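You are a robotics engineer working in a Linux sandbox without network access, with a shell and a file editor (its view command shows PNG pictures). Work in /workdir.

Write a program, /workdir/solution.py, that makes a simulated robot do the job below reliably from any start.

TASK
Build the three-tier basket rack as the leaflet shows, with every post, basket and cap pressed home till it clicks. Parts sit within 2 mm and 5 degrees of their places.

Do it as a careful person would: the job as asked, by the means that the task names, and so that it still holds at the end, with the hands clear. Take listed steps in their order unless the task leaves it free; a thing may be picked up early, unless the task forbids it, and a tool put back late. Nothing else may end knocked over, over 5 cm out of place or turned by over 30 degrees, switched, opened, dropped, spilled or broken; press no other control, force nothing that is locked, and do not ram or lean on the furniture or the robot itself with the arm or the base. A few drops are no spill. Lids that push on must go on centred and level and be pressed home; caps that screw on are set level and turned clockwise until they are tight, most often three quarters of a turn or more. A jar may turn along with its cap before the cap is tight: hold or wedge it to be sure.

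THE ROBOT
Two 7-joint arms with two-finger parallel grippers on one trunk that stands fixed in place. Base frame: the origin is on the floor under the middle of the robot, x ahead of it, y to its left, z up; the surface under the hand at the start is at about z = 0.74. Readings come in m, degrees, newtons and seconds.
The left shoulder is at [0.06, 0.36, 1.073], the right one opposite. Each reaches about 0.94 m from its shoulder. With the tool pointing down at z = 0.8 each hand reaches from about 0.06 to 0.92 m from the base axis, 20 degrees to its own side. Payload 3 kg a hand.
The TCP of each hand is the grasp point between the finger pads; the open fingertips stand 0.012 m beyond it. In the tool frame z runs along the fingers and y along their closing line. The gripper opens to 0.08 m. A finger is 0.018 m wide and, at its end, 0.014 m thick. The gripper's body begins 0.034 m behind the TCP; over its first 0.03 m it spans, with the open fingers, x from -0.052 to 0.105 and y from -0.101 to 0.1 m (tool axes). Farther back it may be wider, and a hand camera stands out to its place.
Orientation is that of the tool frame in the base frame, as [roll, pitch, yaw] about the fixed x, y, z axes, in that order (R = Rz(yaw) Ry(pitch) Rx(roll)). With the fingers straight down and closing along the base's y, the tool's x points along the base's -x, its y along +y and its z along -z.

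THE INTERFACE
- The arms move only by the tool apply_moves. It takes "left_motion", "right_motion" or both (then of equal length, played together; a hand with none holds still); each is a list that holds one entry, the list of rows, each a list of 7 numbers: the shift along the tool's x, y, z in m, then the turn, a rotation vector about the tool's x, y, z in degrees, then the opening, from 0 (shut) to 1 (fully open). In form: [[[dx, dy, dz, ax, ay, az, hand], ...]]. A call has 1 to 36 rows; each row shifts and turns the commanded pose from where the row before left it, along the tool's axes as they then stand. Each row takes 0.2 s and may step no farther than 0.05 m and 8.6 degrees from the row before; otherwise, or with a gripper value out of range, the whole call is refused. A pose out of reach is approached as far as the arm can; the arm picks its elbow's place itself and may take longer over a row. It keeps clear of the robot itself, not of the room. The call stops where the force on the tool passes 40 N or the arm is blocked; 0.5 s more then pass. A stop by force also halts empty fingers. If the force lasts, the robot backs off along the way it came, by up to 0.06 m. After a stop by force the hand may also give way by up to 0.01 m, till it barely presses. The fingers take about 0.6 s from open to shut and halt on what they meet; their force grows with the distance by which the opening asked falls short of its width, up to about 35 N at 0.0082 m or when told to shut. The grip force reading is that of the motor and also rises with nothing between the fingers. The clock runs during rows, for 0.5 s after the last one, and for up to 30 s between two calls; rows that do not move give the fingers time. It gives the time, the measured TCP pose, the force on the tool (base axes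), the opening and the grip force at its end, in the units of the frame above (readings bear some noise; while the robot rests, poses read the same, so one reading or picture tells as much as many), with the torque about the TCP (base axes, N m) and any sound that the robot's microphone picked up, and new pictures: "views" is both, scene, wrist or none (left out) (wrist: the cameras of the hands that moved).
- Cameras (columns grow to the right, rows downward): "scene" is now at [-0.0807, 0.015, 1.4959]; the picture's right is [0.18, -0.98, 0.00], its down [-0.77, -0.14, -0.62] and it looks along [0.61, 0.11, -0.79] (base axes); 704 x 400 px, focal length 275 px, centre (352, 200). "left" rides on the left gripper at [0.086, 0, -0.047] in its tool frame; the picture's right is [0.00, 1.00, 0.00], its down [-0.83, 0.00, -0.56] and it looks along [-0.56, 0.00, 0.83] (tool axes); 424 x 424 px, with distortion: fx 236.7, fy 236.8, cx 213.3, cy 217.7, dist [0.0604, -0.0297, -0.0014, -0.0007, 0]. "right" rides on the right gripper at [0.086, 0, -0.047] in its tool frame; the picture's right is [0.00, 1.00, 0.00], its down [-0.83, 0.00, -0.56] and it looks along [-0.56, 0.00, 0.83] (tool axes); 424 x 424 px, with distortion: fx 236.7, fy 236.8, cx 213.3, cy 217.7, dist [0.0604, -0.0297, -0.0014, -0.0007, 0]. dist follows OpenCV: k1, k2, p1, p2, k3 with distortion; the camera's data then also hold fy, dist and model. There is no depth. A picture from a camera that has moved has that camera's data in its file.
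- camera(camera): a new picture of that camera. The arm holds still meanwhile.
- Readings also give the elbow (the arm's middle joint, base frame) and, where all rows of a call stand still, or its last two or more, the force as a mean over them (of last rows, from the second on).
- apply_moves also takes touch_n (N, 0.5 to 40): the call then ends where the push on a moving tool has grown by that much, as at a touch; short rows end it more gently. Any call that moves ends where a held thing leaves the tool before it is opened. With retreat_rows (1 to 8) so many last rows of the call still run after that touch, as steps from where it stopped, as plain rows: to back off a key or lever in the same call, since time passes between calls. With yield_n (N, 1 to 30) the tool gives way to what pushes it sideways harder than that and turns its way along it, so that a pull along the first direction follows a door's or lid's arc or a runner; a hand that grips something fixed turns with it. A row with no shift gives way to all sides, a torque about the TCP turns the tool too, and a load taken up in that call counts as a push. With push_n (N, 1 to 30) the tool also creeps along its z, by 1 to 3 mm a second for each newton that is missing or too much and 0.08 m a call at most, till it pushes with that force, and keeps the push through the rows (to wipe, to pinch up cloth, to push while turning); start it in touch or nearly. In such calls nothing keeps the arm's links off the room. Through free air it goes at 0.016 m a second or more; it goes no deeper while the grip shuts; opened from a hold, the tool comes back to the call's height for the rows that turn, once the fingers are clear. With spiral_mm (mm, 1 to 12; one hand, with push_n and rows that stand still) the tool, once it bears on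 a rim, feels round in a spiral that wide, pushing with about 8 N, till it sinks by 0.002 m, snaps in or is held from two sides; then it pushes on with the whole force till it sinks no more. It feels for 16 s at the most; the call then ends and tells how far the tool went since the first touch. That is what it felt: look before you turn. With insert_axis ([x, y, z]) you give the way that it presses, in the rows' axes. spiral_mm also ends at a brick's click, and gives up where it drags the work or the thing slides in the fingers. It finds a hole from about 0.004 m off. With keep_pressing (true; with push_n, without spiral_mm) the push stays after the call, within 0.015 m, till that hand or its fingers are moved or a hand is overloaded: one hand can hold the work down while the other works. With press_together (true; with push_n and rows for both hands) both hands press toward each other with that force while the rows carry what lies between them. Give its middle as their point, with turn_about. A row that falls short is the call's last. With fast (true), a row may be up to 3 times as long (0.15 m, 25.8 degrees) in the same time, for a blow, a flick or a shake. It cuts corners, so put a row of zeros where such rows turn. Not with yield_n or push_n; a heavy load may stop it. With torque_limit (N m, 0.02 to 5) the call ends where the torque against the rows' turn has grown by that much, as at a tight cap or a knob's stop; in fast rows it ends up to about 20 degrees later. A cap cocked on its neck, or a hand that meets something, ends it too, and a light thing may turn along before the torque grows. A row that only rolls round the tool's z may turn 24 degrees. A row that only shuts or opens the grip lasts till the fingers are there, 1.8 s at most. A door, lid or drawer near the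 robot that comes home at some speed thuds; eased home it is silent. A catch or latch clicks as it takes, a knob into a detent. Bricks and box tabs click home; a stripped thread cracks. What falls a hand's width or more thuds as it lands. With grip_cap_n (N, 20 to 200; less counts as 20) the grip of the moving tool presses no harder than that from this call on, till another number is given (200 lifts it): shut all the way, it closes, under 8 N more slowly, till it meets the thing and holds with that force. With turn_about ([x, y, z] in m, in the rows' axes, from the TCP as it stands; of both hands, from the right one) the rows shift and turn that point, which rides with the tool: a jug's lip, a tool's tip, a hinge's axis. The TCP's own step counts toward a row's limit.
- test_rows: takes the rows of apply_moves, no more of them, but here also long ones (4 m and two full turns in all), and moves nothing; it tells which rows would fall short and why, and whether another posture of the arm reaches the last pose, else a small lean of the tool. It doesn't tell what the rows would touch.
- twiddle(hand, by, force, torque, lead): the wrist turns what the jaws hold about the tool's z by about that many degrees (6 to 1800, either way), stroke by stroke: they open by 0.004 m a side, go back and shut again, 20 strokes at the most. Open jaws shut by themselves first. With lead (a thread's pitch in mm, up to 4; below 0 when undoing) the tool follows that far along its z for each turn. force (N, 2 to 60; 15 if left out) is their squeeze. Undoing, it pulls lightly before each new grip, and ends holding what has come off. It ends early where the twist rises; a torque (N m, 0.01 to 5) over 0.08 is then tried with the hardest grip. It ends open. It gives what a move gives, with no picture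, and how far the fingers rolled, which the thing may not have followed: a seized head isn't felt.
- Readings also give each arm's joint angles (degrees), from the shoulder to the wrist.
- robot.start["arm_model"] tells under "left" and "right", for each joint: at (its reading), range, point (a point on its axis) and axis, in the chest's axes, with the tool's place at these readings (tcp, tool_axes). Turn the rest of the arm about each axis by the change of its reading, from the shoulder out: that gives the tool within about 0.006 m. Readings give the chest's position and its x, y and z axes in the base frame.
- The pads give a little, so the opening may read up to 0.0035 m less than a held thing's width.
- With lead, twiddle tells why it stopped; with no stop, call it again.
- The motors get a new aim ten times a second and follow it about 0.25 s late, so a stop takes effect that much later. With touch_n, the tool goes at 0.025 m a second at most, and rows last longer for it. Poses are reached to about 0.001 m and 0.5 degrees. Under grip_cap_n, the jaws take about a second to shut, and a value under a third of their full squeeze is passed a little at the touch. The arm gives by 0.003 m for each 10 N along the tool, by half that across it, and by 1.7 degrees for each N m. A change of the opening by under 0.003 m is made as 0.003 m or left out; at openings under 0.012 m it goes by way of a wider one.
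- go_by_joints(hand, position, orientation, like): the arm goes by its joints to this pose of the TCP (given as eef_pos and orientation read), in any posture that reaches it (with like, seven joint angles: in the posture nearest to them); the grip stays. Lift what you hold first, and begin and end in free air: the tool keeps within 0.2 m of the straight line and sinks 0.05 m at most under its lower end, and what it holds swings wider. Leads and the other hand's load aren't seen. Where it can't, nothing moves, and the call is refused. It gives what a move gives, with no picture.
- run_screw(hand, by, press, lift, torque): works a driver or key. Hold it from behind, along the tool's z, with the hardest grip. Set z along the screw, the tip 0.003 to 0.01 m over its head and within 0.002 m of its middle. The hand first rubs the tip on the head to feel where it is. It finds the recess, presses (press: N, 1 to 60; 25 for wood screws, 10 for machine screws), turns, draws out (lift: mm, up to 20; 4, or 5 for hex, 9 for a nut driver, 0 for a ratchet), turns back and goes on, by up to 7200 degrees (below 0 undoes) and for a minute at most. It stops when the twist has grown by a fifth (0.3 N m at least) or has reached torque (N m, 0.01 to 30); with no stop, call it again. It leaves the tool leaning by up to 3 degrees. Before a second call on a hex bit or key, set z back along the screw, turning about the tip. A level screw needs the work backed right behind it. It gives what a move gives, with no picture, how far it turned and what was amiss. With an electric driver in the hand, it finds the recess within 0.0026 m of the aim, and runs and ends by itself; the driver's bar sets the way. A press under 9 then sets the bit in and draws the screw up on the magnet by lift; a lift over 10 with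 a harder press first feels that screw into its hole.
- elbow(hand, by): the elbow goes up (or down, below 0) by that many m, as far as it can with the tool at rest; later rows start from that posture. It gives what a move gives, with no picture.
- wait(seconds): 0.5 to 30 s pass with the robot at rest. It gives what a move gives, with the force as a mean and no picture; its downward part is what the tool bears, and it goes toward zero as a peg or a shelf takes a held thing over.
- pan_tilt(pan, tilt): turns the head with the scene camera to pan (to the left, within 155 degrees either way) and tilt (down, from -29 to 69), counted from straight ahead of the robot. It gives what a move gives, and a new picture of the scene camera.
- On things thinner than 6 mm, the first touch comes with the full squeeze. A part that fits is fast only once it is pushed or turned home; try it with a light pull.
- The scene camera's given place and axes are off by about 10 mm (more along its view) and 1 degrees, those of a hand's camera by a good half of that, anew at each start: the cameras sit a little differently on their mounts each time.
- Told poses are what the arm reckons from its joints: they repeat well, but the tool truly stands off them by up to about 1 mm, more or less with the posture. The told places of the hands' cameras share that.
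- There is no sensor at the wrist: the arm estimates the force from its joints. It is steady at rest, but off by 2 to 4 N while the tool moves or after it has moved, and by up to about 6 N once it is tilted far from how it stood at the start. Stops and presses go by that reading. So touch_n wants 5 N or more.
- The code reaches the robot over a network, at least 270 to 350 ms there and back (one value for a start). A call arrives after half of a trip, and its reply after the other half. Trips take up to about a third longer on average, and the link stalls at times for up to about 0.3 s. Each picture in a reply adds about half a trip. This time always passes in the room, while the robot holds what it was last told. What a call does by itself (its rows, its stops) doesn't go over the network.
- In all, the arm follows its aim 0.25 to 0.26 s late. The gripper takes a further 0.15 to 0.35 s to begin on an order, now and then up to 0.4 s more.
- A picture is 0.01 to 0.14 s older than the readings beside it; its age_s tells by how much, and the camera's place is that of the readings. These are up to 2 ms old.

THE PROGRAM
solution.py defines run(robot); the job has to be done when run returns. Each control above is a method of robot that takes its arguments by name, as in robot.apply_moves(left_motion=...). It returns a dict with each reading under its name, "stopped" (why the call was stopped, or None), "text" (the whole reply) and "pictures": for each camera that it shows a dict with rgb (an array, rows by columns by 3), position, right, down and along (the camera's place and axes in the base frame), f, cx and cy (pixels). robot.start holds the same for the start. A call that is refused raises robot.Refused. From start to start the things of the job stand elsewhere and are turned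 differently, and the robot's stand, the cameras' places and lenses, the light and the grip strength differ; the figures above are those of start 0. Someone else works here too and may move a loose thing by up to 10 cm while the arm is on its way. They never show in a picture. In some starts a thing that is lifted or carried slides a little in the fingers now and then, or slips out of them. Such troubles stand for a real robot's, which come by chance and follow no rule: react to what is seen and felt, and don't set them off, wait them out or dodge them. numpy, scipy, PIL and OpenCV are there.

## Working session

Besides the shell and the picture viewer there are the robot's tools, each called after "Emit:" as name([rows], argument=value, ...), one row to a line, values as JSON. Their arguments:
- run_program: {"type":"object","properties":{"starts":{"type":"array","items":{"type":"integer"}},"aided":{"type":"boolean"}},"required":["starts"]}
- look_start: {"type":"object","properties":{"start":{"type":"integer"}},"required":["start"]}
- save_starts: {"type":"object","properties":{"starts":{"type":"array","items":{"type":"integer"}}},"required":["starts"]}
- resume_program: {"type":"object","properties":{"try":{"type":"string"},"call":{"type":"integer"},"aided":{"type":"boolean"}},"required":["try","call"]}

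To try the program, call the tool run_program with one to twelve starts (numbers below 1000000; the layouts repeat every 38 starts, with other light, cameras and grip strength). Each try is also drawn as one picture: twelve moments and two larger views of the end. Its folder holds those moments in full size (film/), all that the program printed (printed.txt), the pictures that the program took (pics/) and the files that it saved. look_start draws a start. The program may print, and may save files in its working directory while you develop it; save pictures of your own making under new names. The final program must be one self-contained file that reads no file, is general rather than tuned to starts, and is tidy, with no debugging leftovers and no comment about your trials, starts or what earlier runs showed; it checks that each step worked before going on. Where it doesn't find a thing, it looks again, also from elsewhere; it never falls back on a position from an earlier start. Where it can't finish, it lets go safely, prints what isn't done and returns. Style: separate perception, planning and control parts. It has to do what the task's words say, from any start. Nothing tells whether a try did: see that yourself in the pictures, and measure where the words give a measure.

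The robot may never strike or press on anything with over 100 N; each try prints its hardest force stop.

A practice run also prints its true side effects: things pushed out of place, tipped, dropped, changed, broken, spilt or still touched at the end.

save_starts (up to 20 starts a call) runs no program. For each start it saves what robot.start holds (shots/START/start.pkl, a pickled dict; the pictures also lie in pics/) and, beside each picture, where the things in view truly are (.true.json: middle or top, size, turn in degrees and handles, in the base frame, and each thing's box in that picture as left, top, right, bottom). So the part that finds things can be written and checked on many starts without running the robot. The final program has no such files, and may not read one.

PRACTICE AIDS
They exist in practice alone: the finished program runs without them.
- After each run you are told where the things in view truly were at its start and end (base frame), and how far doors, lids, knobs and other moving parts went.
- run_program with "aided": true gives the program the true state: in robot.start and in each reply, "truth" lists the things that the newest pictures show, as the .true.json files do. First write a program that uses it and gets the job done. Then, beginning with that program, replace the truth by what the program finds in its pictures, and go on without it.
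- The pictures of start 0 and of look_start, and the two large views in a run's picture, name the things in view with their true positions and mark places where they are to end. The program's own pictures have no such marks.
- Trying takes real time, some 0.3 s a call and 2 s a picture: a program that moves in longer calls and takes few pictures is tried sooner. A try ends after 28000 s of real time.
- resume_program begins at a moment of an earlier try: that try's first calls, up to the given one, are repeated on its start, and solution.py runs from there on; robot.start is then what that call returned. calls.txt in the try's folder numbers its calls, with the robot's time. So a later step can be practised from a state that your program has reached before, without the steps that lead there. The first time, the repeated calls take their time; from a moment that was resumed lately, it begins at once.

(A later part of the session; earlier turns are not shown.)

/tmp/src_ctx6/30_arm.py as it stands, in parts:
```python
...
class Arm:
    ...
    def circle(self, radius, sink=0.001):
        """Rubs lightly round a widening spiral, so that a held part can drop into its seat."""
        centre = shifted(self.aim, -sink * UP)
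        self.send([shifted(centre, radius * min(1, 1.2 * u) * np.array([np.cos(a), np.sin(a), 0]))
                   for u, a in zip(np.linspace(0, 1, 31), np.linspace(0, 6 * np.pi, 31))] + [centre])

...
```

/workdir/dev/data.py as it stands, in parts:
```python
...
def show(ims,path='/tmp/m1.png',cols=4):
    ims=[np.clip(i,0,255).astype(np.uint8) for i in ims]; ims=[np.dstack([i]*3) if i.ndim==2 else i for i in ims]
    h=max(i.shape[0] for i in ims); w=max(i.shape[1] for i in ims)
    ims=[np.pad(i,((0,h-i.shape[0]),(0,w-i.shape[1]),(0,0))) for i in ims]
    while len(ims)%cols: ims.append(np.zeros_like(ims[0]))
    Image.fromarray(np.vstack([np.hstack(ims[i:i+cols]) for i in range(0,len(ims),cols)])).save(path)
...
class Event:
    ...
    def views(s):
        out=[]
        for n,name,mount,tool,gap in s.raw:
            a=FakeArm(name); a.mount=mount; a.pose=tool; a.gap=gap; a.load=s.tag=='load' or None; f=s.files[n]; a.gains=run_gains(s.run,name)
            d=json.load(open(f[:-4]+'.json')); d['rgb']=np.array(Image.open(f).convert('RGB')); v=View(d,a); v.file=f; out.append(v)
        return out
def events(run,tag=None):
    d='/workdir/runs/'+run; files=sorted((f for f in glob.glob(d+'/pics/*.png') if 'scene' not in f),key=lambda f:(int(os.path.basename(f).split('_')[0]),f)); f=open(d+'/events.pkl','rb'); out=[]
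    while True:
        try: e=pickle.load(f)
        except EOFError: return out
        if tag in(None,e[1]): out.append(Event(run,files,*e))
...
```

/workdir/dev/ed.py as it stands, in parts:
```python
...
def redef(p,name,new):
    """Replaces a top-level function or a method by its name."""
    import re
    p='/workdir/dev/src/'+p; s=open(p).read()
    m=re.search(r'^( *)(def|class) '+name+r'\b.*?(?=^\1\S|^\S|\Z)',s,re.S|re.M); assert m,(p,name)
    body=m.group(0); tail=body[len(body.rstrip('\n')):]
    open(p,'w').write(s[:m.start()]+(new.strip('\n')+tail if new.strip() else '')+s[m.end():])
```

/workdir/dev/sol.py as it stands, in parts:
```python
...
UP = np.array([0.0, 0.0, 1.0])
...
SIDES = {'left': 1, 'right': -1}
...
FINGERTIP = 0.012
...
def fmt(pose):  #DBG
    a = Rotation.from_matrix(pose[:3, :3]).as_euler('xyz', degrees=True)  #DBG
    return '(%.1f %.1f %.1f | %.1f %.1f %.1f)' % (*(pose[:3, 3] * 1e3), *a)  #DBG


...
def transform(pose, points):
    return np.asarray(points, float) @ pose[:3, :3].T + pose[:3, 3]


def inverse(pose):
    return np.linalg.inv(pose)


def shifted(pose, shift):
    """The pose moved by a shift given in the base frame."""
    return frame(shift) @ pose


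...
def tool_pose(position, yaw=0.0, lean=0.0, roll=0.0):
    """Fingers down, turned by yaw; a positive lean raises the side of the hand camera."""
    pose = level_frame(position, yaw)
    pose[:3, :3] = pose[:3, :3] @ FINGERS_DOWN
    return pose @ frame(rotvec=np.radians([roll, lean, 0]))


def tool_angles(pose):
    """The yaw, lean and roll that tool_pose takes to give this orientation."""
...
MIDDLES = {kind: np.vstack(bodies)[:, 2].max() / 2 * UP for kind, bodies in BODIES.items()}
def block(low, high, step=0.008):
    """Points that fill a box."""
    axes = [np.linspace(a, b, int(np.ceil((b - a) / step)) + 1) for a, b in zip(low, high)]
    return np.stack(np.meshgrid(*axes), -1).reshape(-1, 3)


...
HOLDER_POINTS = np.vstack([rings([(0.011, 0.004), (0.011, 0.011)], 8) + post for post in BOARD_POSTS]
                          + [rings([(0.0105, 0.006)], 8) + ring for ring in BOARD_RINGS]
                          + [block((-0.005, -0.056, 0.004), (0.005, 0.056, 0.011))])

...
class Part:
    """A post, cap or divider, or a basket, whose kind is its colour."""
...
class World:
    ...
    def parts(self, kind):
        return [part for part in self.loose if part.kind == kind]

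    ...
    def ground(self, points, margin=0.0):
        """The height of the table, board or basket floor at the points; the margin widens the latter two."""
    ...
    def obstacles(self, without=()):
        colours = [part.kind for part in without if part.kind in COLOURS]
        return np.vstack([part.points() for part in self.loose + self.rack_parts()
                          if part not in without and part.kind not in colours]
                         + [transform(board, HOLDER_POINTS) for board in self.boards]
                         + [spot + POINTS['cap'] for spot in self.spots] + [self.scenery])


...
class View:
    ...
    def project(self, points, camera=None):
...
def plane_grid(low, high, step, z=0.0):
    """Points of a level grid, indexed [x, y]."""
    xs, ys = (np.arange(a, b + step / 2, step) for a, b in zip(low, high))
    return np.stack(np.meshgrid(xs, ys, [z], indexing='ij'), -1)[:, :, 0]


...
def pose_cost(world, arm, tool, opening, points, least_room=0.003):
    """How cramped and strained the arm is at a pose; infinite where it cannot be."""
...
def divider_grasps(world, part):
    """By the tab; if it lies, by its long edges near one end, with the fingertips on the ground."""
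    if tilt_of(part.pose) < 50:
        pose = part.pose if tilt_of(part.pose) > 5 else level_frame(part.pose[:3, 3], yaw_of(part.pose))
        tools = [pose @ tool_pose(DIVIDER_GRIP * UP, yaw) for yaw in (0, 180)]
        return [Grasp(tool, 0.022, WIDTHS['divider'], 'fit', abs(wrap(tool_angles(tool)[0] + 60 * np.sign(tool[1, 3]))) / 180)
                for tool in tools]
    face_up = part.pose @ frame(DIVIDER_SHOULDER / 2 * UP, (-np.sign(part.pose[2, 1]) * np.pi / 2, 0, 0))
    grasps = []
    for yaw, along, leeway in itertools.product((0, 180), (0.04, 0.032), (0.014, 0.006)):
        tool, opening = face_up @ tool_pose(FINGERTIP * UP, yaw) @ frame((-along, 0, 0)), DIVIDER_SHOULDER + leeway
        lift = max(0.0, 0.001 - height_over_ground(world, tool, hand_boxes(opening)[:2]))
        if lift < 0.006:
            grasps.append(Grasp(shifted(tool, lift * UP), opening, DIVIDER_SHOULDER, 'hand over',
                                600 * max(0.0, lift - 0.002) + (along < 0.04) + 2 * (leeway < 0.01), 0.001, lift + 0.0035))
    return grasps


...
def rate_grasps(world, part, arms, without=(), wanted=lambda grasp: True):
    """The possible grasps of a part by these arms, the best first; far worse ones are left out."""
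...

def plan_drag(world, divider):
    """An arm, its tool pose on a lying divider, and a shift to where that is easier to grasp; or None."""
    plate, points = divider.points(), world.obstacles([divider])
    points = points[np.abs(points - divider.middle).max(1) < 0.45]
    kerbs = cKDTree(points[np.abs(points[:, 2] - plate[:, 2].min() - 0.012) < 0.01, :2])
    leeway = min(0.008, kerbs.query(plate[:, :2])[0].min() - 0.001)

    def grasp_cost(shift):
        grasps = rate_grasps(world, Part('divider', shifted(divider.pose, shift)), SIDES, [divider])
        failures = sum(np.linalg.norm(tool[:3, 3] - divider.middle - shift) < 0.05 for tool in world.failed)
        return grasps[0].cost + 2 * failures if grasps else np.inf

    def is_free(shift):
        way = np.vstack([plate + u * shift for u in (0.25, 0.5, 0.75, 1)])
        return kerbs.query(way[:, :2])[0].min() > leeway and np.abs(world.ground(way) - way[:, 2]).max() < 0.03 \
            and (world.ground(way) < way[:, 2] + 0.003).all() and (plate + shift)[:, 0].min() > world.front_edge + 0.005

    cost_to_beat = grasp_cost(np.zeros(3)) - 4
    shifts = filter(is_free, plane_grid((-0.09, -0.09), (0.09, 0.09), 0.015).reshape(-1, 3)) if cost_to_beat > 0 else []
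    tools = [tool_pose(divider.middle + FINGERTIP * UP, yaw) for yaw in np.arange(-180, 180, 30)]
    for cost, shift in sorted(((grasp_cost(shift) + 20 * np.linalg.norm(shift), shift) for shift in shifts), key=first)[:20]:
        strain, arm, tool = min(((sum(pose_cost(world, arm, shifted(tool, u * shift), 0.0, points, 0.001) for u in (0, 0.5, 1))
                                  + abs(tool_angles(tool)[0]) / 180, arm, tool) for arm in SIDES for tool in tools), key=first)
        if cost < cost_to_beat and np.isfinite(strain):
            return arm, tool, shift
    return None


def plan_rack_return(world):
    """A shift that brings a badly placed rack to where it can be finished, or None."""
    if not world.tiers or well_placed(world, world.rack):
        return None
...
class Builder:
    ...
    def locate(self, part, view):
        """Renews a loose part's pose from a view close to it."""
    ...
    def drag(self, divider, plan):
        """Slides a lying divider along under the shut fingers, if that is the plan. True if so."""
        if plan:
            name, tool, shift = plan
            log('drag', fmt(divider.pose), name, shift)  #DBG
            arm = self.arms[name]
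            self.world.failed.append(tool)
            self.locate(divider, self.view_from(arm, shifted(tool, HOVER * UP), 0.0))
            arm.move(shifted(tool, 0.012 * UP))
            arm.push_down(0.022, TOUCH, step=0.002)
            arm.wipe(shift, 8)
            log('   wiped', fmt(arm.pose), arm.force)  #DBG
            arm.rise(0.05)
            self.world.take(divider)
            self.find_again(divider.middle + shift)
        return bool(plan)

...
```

```bash
cd /workdir/dev; grep -n "key=lambda" /tmp/src_ctx6/1*.py /tmp/src_ctx6/22*.py | grep -v "\[0\])" | cut -c1-150 | grep "\[0\]"; grep -n "key=first[^),]" src/*.py; grep -v "elbow\|  off\|posts \[\|survey\|stock\|spots \[\|STOP inj" ../runs/043_start204/log.txt | cut -c1-140 | sed -n '9,200p' | grep -v "locate\|fallen fits" | head -60
```

```text
/tmp/src_ctx6/11_basket.py:128:                                key=lambda item: item[0][0].sum())
/tmp/src_ctx6/22_plans.py:153:                      key=lambda item: item[0], default=(np.inf, None))
src/11_basket.py:128:                                key=first[0].sum())
  782 TROUBLE the divider slipped out of the fingers
  835    spot [ 0.438 -0.243  0.74 ] ('divider', '(476.4 -254.6 750.3 | 88.7 -0.1 -91.0)')
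  835 pick divider (492.0 375.0 749.0 | 0.0 0.0 88.0)
  842    grasp left fit 0.23 [-92.   0.   0.] 0.167
  849    follow 1.0 (491.4 372.8 749.1 | 0.4 0.0 87.9)
  855    grip divider 0.002 [-0.9, 0.8, 0.8]
  857 fit divider left
  857 INJECT divider [0.53  0.301 0.845]
  863 TROUBLE the divider slipped out of the fingers
  916    spot [0.447 0.42  0.74 ] ('divider', '(472.5 371.6 753.7 | 102.1 -0.3 -92.7)')
  929    spot [ 0.447 -0.3    0.74 ] ('divider', '(476.6 -254.2 750.8 | 88.7 0.3 -90.8)')
  929 drag (472.5 371.6 753.7 | 102.1 -0.3 -92.7) left [ 0.   -0.03  0.  ]
  938    follow divider 0.94 (471.4 371.5 754.7 | 102.5 -0.3 -92.6)
  946    wiped (448.4 344.4 762.8 | 179.6 0.2 -179.7) [-0.9, 4.0, 8.5]
  955    spot [0.447 0.343 0.74 ] ('divider', '(473.9 343.6 754.6 | 103.0 -0.3 -91.9)')
  955 pick divider (473.9 343.6 754.6 | 103.0 -0.3 -91.9)
  955    grasp left hand over 10.87 [-92.  -0. -13.] 0.108
  962    follow divider 0.9 (474.2 343.7 755.6 | 103.8 -0.3 -91.8)
  967    touched at (1.0 0.5 -3.4 | 0.0 0.1 -0.1)
  969    grip divider 0.0 [-0.4, -0.5, -1.6]
  971 TROUBLE the fingers missed the divider
 1027    spot [0.444 0.294 0.74 ] ('divider', '(474.9 343.3 752.6 | 102.2 0.2 -91.6)')
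 1044    spot [ 0.453 -0.201  0.749] ('divider', '(475.9 -254.6 750.9 | 90.1 -0.5 -91.2)')
 1044 drag (474.9 343.3 752.6 | 102.2 0.2 -91.6) left [-0.015  0.09   0.   ]
 1056    follow divider 0.98 (474.3 343.4 753.9 | 102.4 0.1 -91.5)
 1067    wiped (435.2 434.6 758.1 | -179.9 0.0 -179.9) [-0.7, -0.5, 0.4]
 1078    spot [0.435 0.434 0.74 ] ('divider', '(462.7 422.9 741.7 | 89.1 -0.4 -92.0)')
 1078 drag (475.9 -254.6 750.9 | 90.1 -0.5 -91.2) right [ 0.   -0.03  0.  ]
 1087    follow divider 0.63 (475.9 -254.6 751.9 | 90.2 -0.5 -91.2)
 1094    wiped (452.4 -282.5 763.5 | 179.9 0.3 180.0) [-1.2, 3.8, 10.9]
 1112    spot [ 0.451 -0.284  0.749] ('divider', '(476.9 -282.4 751.3 | 89.7 -0.1 -90.5)')
 1112 pick divider (476.9 -282.4 751.3 | 89.7 -0.1 -90.5)
 1112    grasp right hand over 11.51 [-90.  -0.   0.] 0.027
 1125    follow divider 0.68 (477.0 -281.9 752.5 | 90.2 -0.1 -90.2)
 1129    touched at (0.0 0.1 -9.6 | -0.0 0.2 0.1)
 1131    grasp right hand over 15.58 [-90.  -0.  -0.] 0.028
 1132    follow divider 0.69 (477.0 -281.3 753.2 | 90.7 -0.1 -90.2)
 1137    touched at (-0.1 -0.1 -9.2 | -0.0 0.1 -0.2)
 1138    grasp right hand over 19.68 [-90.  -0.  -1.] 0.028
 1140    follow divider 0.69 (477.0 -281.6 753.6 | 91.0 -0.1 -90.2)
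 1144    touched at (-0.2 -0.6 -8.8 | -0.1 -0.0 -0.1)
 1145    grasp right hand over 23.62 [-90.  -0.  -1.] 0.028
 1147    follow divider 0.7 (477.0 -281.4 753.7 | 91.2 -0.1 -90.3)
 1151    touched at (0.0 -0.3 -8.6 | 0.0 -0.0 -0.3)
 1152 TROUBLE the divider does not stay in place
 1212    spot [0.432 0.372 0.74 ] ('divider', '(462.6 423.0 742.4 | 89.7 -0.2 -91.9)')
 1224    spot [ 0.447 -0.327  0.74 ] ('divider', '(477.3 -282.6 751.4 | 90.1 0.3 -90.5)')
 1224 drag (477.3 -282.6 751.4 | 90.1 0.3 -90.5) right [ 0.   -0.09  0.  ]
 1227    follow divider 0.72 (476.2 -282.5 751.9 | 89.9 0.3 -90.4)
 1239    wiped (452.7 -372.8 763.4 | 179.8 0.2 179.9) [3.0, 1.6, 8.2]
 1250    spot [ 0.451 -0.372  0.749] ('divider', '(474.3 -364.6 756.7 | 104.6 0.1 -88.2)')
 1250 drag (474.3 -364.6 756.7 | 104.6 0.1 -88.2) right [-0.015  0.     0.   ]
 1253    follow divider 0.92 (474.1 -365.1 757.1 | 104.9 0.2 -88.3)
 1260    wiped (435.5 -365.7 761.0 | -180.0 0.0 -179.8) [1.9, -1.5, 3.7]
 1272    spot [ 0.435 -0.366  0.74 ] ('divider', '(464.7 -364.4 753.7 | 100.1 -0.1 -87.5)')
 1272 pick divider (464.7 -364.4 753.7 | 100.1 -0.1 -87.5)
 1272    grasp right hand over 10.0 [-88.  -0. -10.] 0.072
 1280    follow divider 0.89 (465.2 -364.0 753.9 | 100.9 -0.1 -87.4)
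 1285    touched at (-0.9 0.7 2.7 | 0.1 -0.2 -0.0)
 1287    grip divider 0.036 [0.4, 0.0, 2.2]
```

```bash
cd /workdir/dev; sed -i 's/key=first\[0\].sum())/key=lambda item: item[0][0].sum())/' src/11_basket.py; cat > /tmp/a.py <<'EOF'
from data import *
E=events('043_start204','spot'); ims=[]
for t in (916,955,1078,929,1112,1250):
    e=min(E,key=lambda e:abs(e.clock-t)); v=e.views[0]; im=np.array(Image.open(v.file).convert('RGB'))
    for b in e.world.boards:
        for p in v.project(transform(b,HOLDER_POINTS[HOLDER_POINTS[:,2]>.005])): cv2.circle(im,tuple(int(x) for x in p),1,(0,255,0),-1)
    ims.append(im[60:360])
show(ims,cols=3)
EOF
./py -W ignore /tmp/a.py;  grep -v "elbow\|  off\|posts \[\|survey\|stock\|spots \[\|STOP inj" ../runs/043_start204/log.txt | cut -c1-170 | tail -8
```

```text
 1280    follow divider 0.89 (465.2 -364.0 753.9 | 100.9 -0.1 -87.4)
 1280    locate divider (464.7 -364.4 753.7 | 100.1 -0.1 -87.5) -> (465.2 -364.0 753.9 | 100.9 -0.1 -87.4)
 1285    touched at (-0.9 0.7 2.7 | 0.1 -0.2 -0.0)
 1287    grip divider 0.036 [0.4, 0.0, 2.2]
 1288 hand over
 1296    heard thud
 1296    STOP stopped in row 4 (right hand): the held thing left the tool; the commanded pose is now the measured one (540.1 -141.2 994.3 | 173.8 -54.6 94.0) 0.0
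 1296 TROUBLE the divider slipped out of the fingers
```

View /tmp/m1.png

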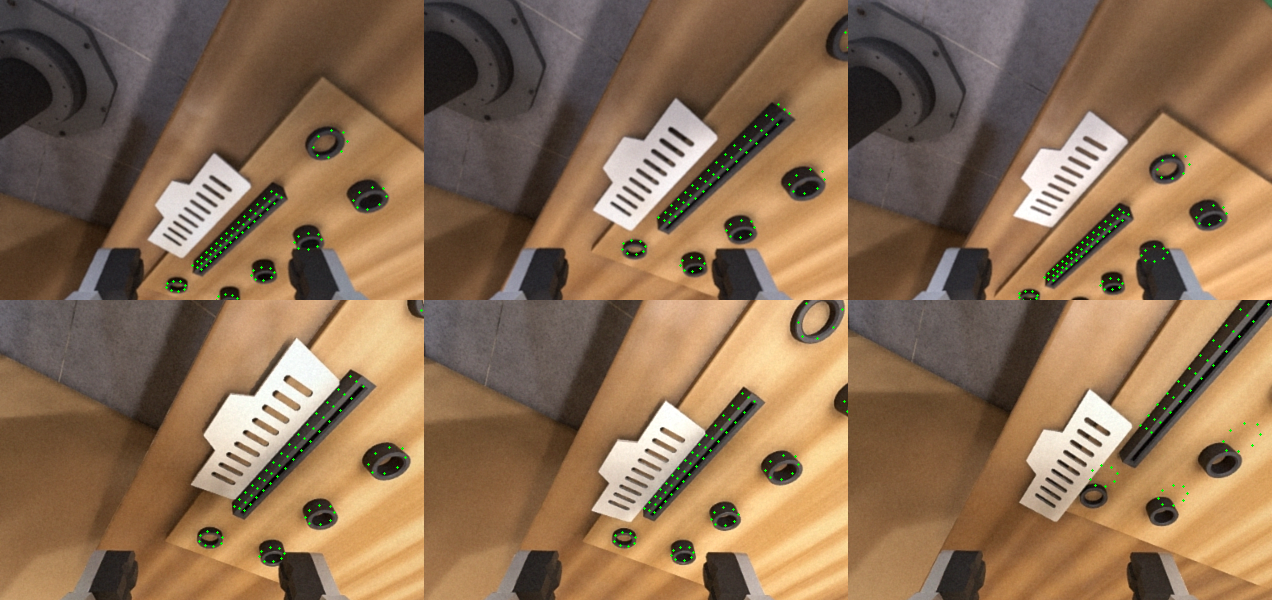

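```bash
cd /workdir/dev; ./pe <<'EOF'
sub('05_world.py','block((-0.005, -0.056, 0.004), (0.005, 0.056, 0.011))','block((-0.005, -0.061, 0.004), (0.005, 0.061, 0.011))')
sub('22_plans.py','2 * (leeway < 0.01), 0.001, lift + 0.0035))','2 * (leeway < 0.01), 0.002, lift + 0.0035))')
redef('22_plans.py','plan_drag','''def plan_drag(world, divider):
    """An arm, its tool pose on a lying divider, and a shift to where that is easier to grasp; or None."""
    plate, points = divider.points(), world.obstacles([divider])
    points = points[np.abs(points - divider.middle).max(1) < 0.45]
    kerbs = points[np.abs(points[:, 2] - plate[:, 2].min() - 0.012) < 0.01]

    def room(shift):
        local = transform(inverse(shifted(divider.pose, shift)), kerbs) - MIDDLES['divider']
        return np.minimum((np.abs(local[:, ::2]) - (0.058, 0.025)).max(1), 0.01)

    def is_free(shift):
        way = np.outer((0.25, 0.5, 0.75, 1), shift)
        over_ground = plate[:, 2] - world.ground(plate + way[:, None])
        return all((room(step) > room(way[0] * 0) - 0.001).all() for step in way) \\
            and -0.003 < over_ground.min() and over_ground.max() < 0.03 and (plate + shift)[:, 0].min() > world.front_edge + 0.005

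    def cost_after(shift):
        grasps = rate_grasps(world, Part('divider', shifted(divider.pose, shift)), SIDES, [divider])
        failures = sum(np.linalg.norm(tool[:3, 3] - divider.middle - shift) < 0.05 for tool in world.failed)
        return grasps[0].cost + 2 * failures + 10 * np.linalg.norm(shift) if grasps else np.inf

    cost_to_beat = cost_after(np.zeros(3)) - 2.5
    shifts = filter(is_free, plane_grid((-0.09, -0.09), (0.09, 0.09), 0.015).reshape(-1, 3)) if cost_to_beat > 0 else []
    tools = [tool_pose(divider.middle + FINGERTIP * UP, yaw) for yaw in np.arange(-180, 180, 30)]
    for cost, shift in sorted(((cost_after(shift), shift) for shift in shifts), key=first)[:20]:
        strain, arm, tool = min(((sum(pose_cost(world, arm, shifted(tool, u * shift), 0.0, points, 0.001) for u in (0, 0.5, 1))
                                  + abs(tool_angles(tool)[0]) / 180, arm, tool) for arm in SIDES for tool in tools), key=first)
        if cost < cost_to_beat and np.isfinite(strain):
            return arm, tool, shift
    return None
''')
sub('22_plans.py','room(way[0] * 0)','room(np.zeros(3))')
sub('40_job.py','''            self.world.failed.append(tool)
            self.locate(divider''','''            self.world.failed.append(tool)
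            self.locate(divider''')
EOF
cat > /tmp/a.py <<'EOF'
from data import *
import sol; sol.log=lambda *a:None
for run,t in (('042_start204',1056),('043_start204',929),('043_start204',955),('043_start204',1112),('043_start204',1250)):
    w=min(events(run,'state'),key=lambda e:abs(e.clock-t)).world; w.site=w.rack; w.failed=[]
    for d in w.parts('divider'):
        p=plan_drag(w,d); g=rate_grasps(w,d,SIDES); print(t,fmt(d.pose),g and round(g[0].cost,1),p and (p[0],p[2]), p and round(rate_grasps(w,Part('divider',shifted(d.pose,p[2])),SIDES,[d])[0].cost,1))
EOF
./py -W ignore /tmp/a.py
```

```text
1056 (477.5 373.2 755.1 | 103.9 -0.7 -91.8) [] ('left', array([-0.015,  0.045,  0.   ])) 0.6
929 (472.5 371.6 753.7 | 102.1 -0.3 -92.7) [] ('left', array([0.   , 0.045, 0.   ])) 1.0
929 (476.6 -254.2 750.8 | 88.7 0.3 -90.8) [] ('right', array([-0.015, -0.045,  0.   ])) 2.4
955 (476.6 -254.2 750.8 | 88.7 0.3 -90.8) [] ('right', array([-0.015, -0.045,  0.   ])) 2.4
955 (473.9 343.6 754.6 | 103.0 -0.3 -91.9) [] ('left', array([-0.015,  0.075,  0.   ])) 0.4
1112 (462.7 422.9 741.7 | 89.1 -0.4 -92.0) [] None None
1112 (476.9 -282.4 751.3 | 89.7 -0.1 -90.5) [] None None
1250 (462.6 423.0 742.4 | 89.7 -0.2 -91.9) [] None None
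1250 (474.3 -364.6 756.7 | 104.6 0.1 -88.2) 0.0 None None
```

```bash
cd /workdir/dev; ls; wc -l src/*.py; cat build.py; grep -n "DBG" src/*.py
```

```text
base.py
bask.py
bask2.py
build.py
cam.py
capset.py
cases.pkl
data.py
digest.py
dry.py
ed.py
exp_head.py
grid.py
inject.py
inject_resume.txt
injres
last.py
lg
lit.py
log.txt
mont.py
pe
plot.py
pokes.py
py
rep.py
resume.py
sol.py
src
synth.pkl
synth.py
   166 src/00_head.py
    33 src/04_shapes.py
   211 src/05_world.py
   163 src/10_view.py
   200 src/11_basket.py
   292 src/12_parts.py
   268 src/13_survey.py
    76 src/20_reach.py
   102 src/21_room.py
   644 src/22_plans.py
   198 src/30_arm.py
   586 src/40_job.py
  2939 total
import sys,glob,os
os.chdir('/workdir/dev')
src=''.join(open(f).read() for f in sorted(glob.glob('src/*.py')))
open('/workdir/dev/sol.py','w').write(src.rstrip()+'\n')
if len(sys.argv)>1:
    open('/workdir/solution.py','w').write(src.rstrip()+'\n'+''.join('\n\n'+open(f).read() for f in sys.argv[1:] if f!='final'))
src/00_head.py:70:CLOCK = 0  #DBG
src/00_head.py:71:import pickle; PICTURES = itertools.count()  #DBG
src/00_head.py:72:def plain(x): return [plain(i) for i in x] if isinstance(x, list) else (type(x).__name__, {k: plain(v) for k, v in vars(x).items()}) if hasattr(x, '__dataclass_fields__') else x  #DBG
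src/00_head.py:73:def dump(tag, views, **data): pickle.dump((CLOCK, tag, [(v.number, v.arm.name, v.arm.mount, v.tool, v.gap) for v in views if v], data), open('events.pkl', 'ab'))  #DBG
src/00_head.py:76:def log(*items):  #DBG
src/00_head.py:77:    open('log.txt', 'a').write(' '.join(['%5.0f' % CLOCK, *map(str, items)]) + '\n')  #DBG
src/00_head.py:80:def fmt(pose):  #DBG
src/00_head.py:81:    a = Rotation.from_matrix(pose[:3, :3]).as_euler('xyz', degrees=True)  #DBG
src/00_head.py:82:    return '(%.1f %.1f %.1f | %.1f %.1f %.1f)' % (*(pose[:3, 3] * 1e3), *a)  #DBG
src/10_view.py:37:        self.number = next(PICTURES)  #DBG
src/11_basket.py:148:    global CHOICES; CHOICES = choices  #DBG
src/12_parts.py:173:    log('   cap fits', [(round(float(q), 2), round(tilt_of(p)), round(float(p[2, 3]), 4)) for q, p in fits])  #DBG
src/12_parts.py:174:    global FITS; FITS = fits  #DBG
src/12_parts.py:204:    log('   fallen fits', kind, [(round(float(q), 2), round(tilt_of(p)), round(np.degrees(np.arctan2(p[1, 2], p[0, 2])))) for q, p in fits])  #DBG
src/12_parts.py:213:        log('   follow', shape, round(share, 2), fmt(found))  #DBG
src/12_parts.py:245:    log('   follow', round(share, 2), fmt(pose))  #DBG
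src/12_parts.py:279:        log('   slide', round(slide * 1e3, 1))  #DBG
src/12_parts.py:289:    log('   held', round(share, 2), fmt(held), '->', fmt(inverse(view.tool) @ pose))  #DBG
src/13_survey.py:96:    log('   spots', [round(float(score[tuple(c)]), 2) for c in peaks(score, 11, 0.3) if world.within_bounds(grid[tuple(c)])])  #DBG
src/13_survey.py:143:        log('   posts', [round(float(fit[0]), 2) for fit in fits])  #DBG
src/13_survey.py:221:                log('   refined', basket.kind, fmt(basket.pose), fmt(sighting.pose))  #DBG
src/21_room.py:62:        log('   raised', fmt(pose))  #DBG
src/22_plans.py:203:    log('site cost', min(choice[0] for choice in choices))  #DBG
src/30_arm.py:38:        global CLOCK; CLOCK = reply['clock']  #DBG
src/30_arm.py:39:        self.force = reply[self.name + '_ft_force']  #DBG
src/30_arm.py:40:        if reply.get('heard'): log('   heard', reply['heard'])  #DBG
src/30_arm.py:41:        if self.stopped and 'as much as was asked' not in self.stopped: log('   STOP', self.stopped, fmt(self.pose), self.gap)  #DBG
src/30_arm.py:42:        extra = [l for l in reply['text'].split('\n') if l and not l.startswith(('clock', 'left', 'right', 'chest', 'head', 'stopped', 'heard', 'truth'))]  #DBG
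src/30_arm.py:43:        if extra and reply['clock'] > 0: log('   TEXT', str(extra)[:300])  #DBG
src/30_arm.py:55:        if 'would fall short' in verdict['text']: log('   SHORT', verdict['text'][:200], fmt(poses[0]))  #DBG
src/30_arm.py:86:            if distance > 0.002 or angle > 1: log('   off', len(poses), round(distance * 1e3, 1), round(angle, 1), fmt(self.aim), self.joints)  #DBG
src/30_arm.py:108:            log('   elbow', self.name, round(swing, 2), '->', round(elbow_swing(self.name, self.pose, self.elbow), 2), np.round(self.joints[:3]))  #DBG
src/30_arm.py:115:            log('   untwist', self.name, self.joints)  #DBG
src/30_arm.py:146:                log('   press', force, fmt(self.pose), self.gap)  #DBG
src/30_arm.py:185:        log('   grip', part.kind, self.gap, self.force)  #DBG
src/40_job.py:8:MOST_TROUBLES = 5  #DBG
src/40_job.py:33:                log('TROUBLE', trouble)  #DBG
src/40_job.py:40:        dump('state', [], world=plain(self.world), surveyed=self.surveyed, arms={n: (a.mount, plain(a.load), a.held_gap, a.aim, a.opening) for n, a in self.arms.items()})  #DBG
src/40_job.py:99:                dump('nook', views, world=plain(world))  #DBG
src/40_job.py:101:        log('stock', {k: len(world.parts(k)) for k in POINTS})  #DBG
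src/40_job.py:110:            if views: dump('spot', views, world=plain(world), spot=spot, result=plain(part)); log('   spot', spot.round(3), part and (part.kind, fmt(part.pose)))  #DBG
src/40_job.py:148:        log('survey', {k: len(world.parts(k)) for k in POINTS}, 'table', round(world.table, 4), 'edge', world.front_edge)  #DBG
src/40_job.py:149:        dump('survey', views, world=plain(world))  #DBG
src/40_job.py:168:        log('calibrated', arm.name, len(sightings), round(miss, 2), mount.round(4), fmt(pose))  #DBG
src/40_job.py:179:        dump('locate', [view], part=plain(part), result=pose)  #DBG
src/40_job.py:180:        log('   locate', part.kind, fmt(part.pose), '->', pose is not None and fmt(pose))  #DBG
src/40_job.py:192:        dump('rack', [view], before=before, tiers=self.world.tiers, result=pose)  #DBG
src/40_job.py:196:                log('   rack not seen')  #DBG
src/40_job.py:202:        log('   rack', fmt(pose))  #DBG
src/40_job.py:208:        dump('load', [view], part=plain(arm.load), result=pose)  #DBG
src/40_job.py:210:            log('   load not seen')  #DBG
src/40_job.py:221:            log('site', fmt(world.rack))  #DBG
src/40_job.py:242:            log('shift', basket.kind, shift)  #DBG
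src/40_job.py:254:            log('drag', fmt(divider.pose), name, shift)  #DBG
src/40_job.py:261:            log('   wiped', fmt(arm.pose), arm.force)  #DBG
src/40_job.py:270:        log('pick', part.kind, fmt(part.pose))  #DBG
src/40_job.py:280:            log('   grasp', planned.arm, planned.purpose, round(planned.cost, 2), tool_angles(planned.tool).round(), round(reach_margin(planned.arm, planned.tool), 3))  #DBG
src/40_job.py:301:            log('   touched at', fmt(inverse(grasp.tool) @ arm.pose))  #DBG
src/40_job.py:319:        log('hand over')  #DBG
src/40_job.py:328:        taker.look()  #DBG
src/40_job.py:353:        log('put aside', arm.name, fmt(tool @ arm.load.pose), tool_angles(tool).round())  #DBG
src/40_job.py:365:        log('   down at', fmt(inverse(tool) @ arm.pose))  #DBG
src/40_job.py:377:        log('fit', kind, arm.name)  #DBG
src/40_job.py:440:            log('   poke', fmt(inverse(home @ arm.load.pose) @ arm.pose @ arm.load.pose), arm.force)  #DBG
src/40_job.py:464:            log('   peek', round(transform(arm.aim, arm.load.middle)[0] - world.front_edge, 3), round(reach_margin(arm.name, peeking_pose(home, arm.load)), 3), round(clearance(arm.name, arm.aim, .02, world.scenery, arm.load), 3), (transform(arm.aim, arm.load.middle) - world.rack[:3, 3]).round(3))  #DBG
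src/40_job.py:466:            log('   held', fmt(arm.load.pose))  #DBG
src/40_job.py:482:            log('   poke', fmt(inverse(home @ arm.load.pose) @ arm.pose @ arm.load.pose), arm.force)  #DBG
src/40_job.py:518:            log('   poke', fmt(inverse(home @ arm.load.pose) @ arm.pose @ arm.load.pose), arm.force)  #DBG
src/40_job.py:534:        log('   in slot', fmt(inverse(self.world.seat('divider', slot)) @ arm.pose @ arm.load.pose))  #DBG
src/40_job.py:547:        log('   tab', round(excess * 1e3, 1))  #DBG
src/40_job.py:579:    global BUILDER; BUILDER = builder  #DBG
```

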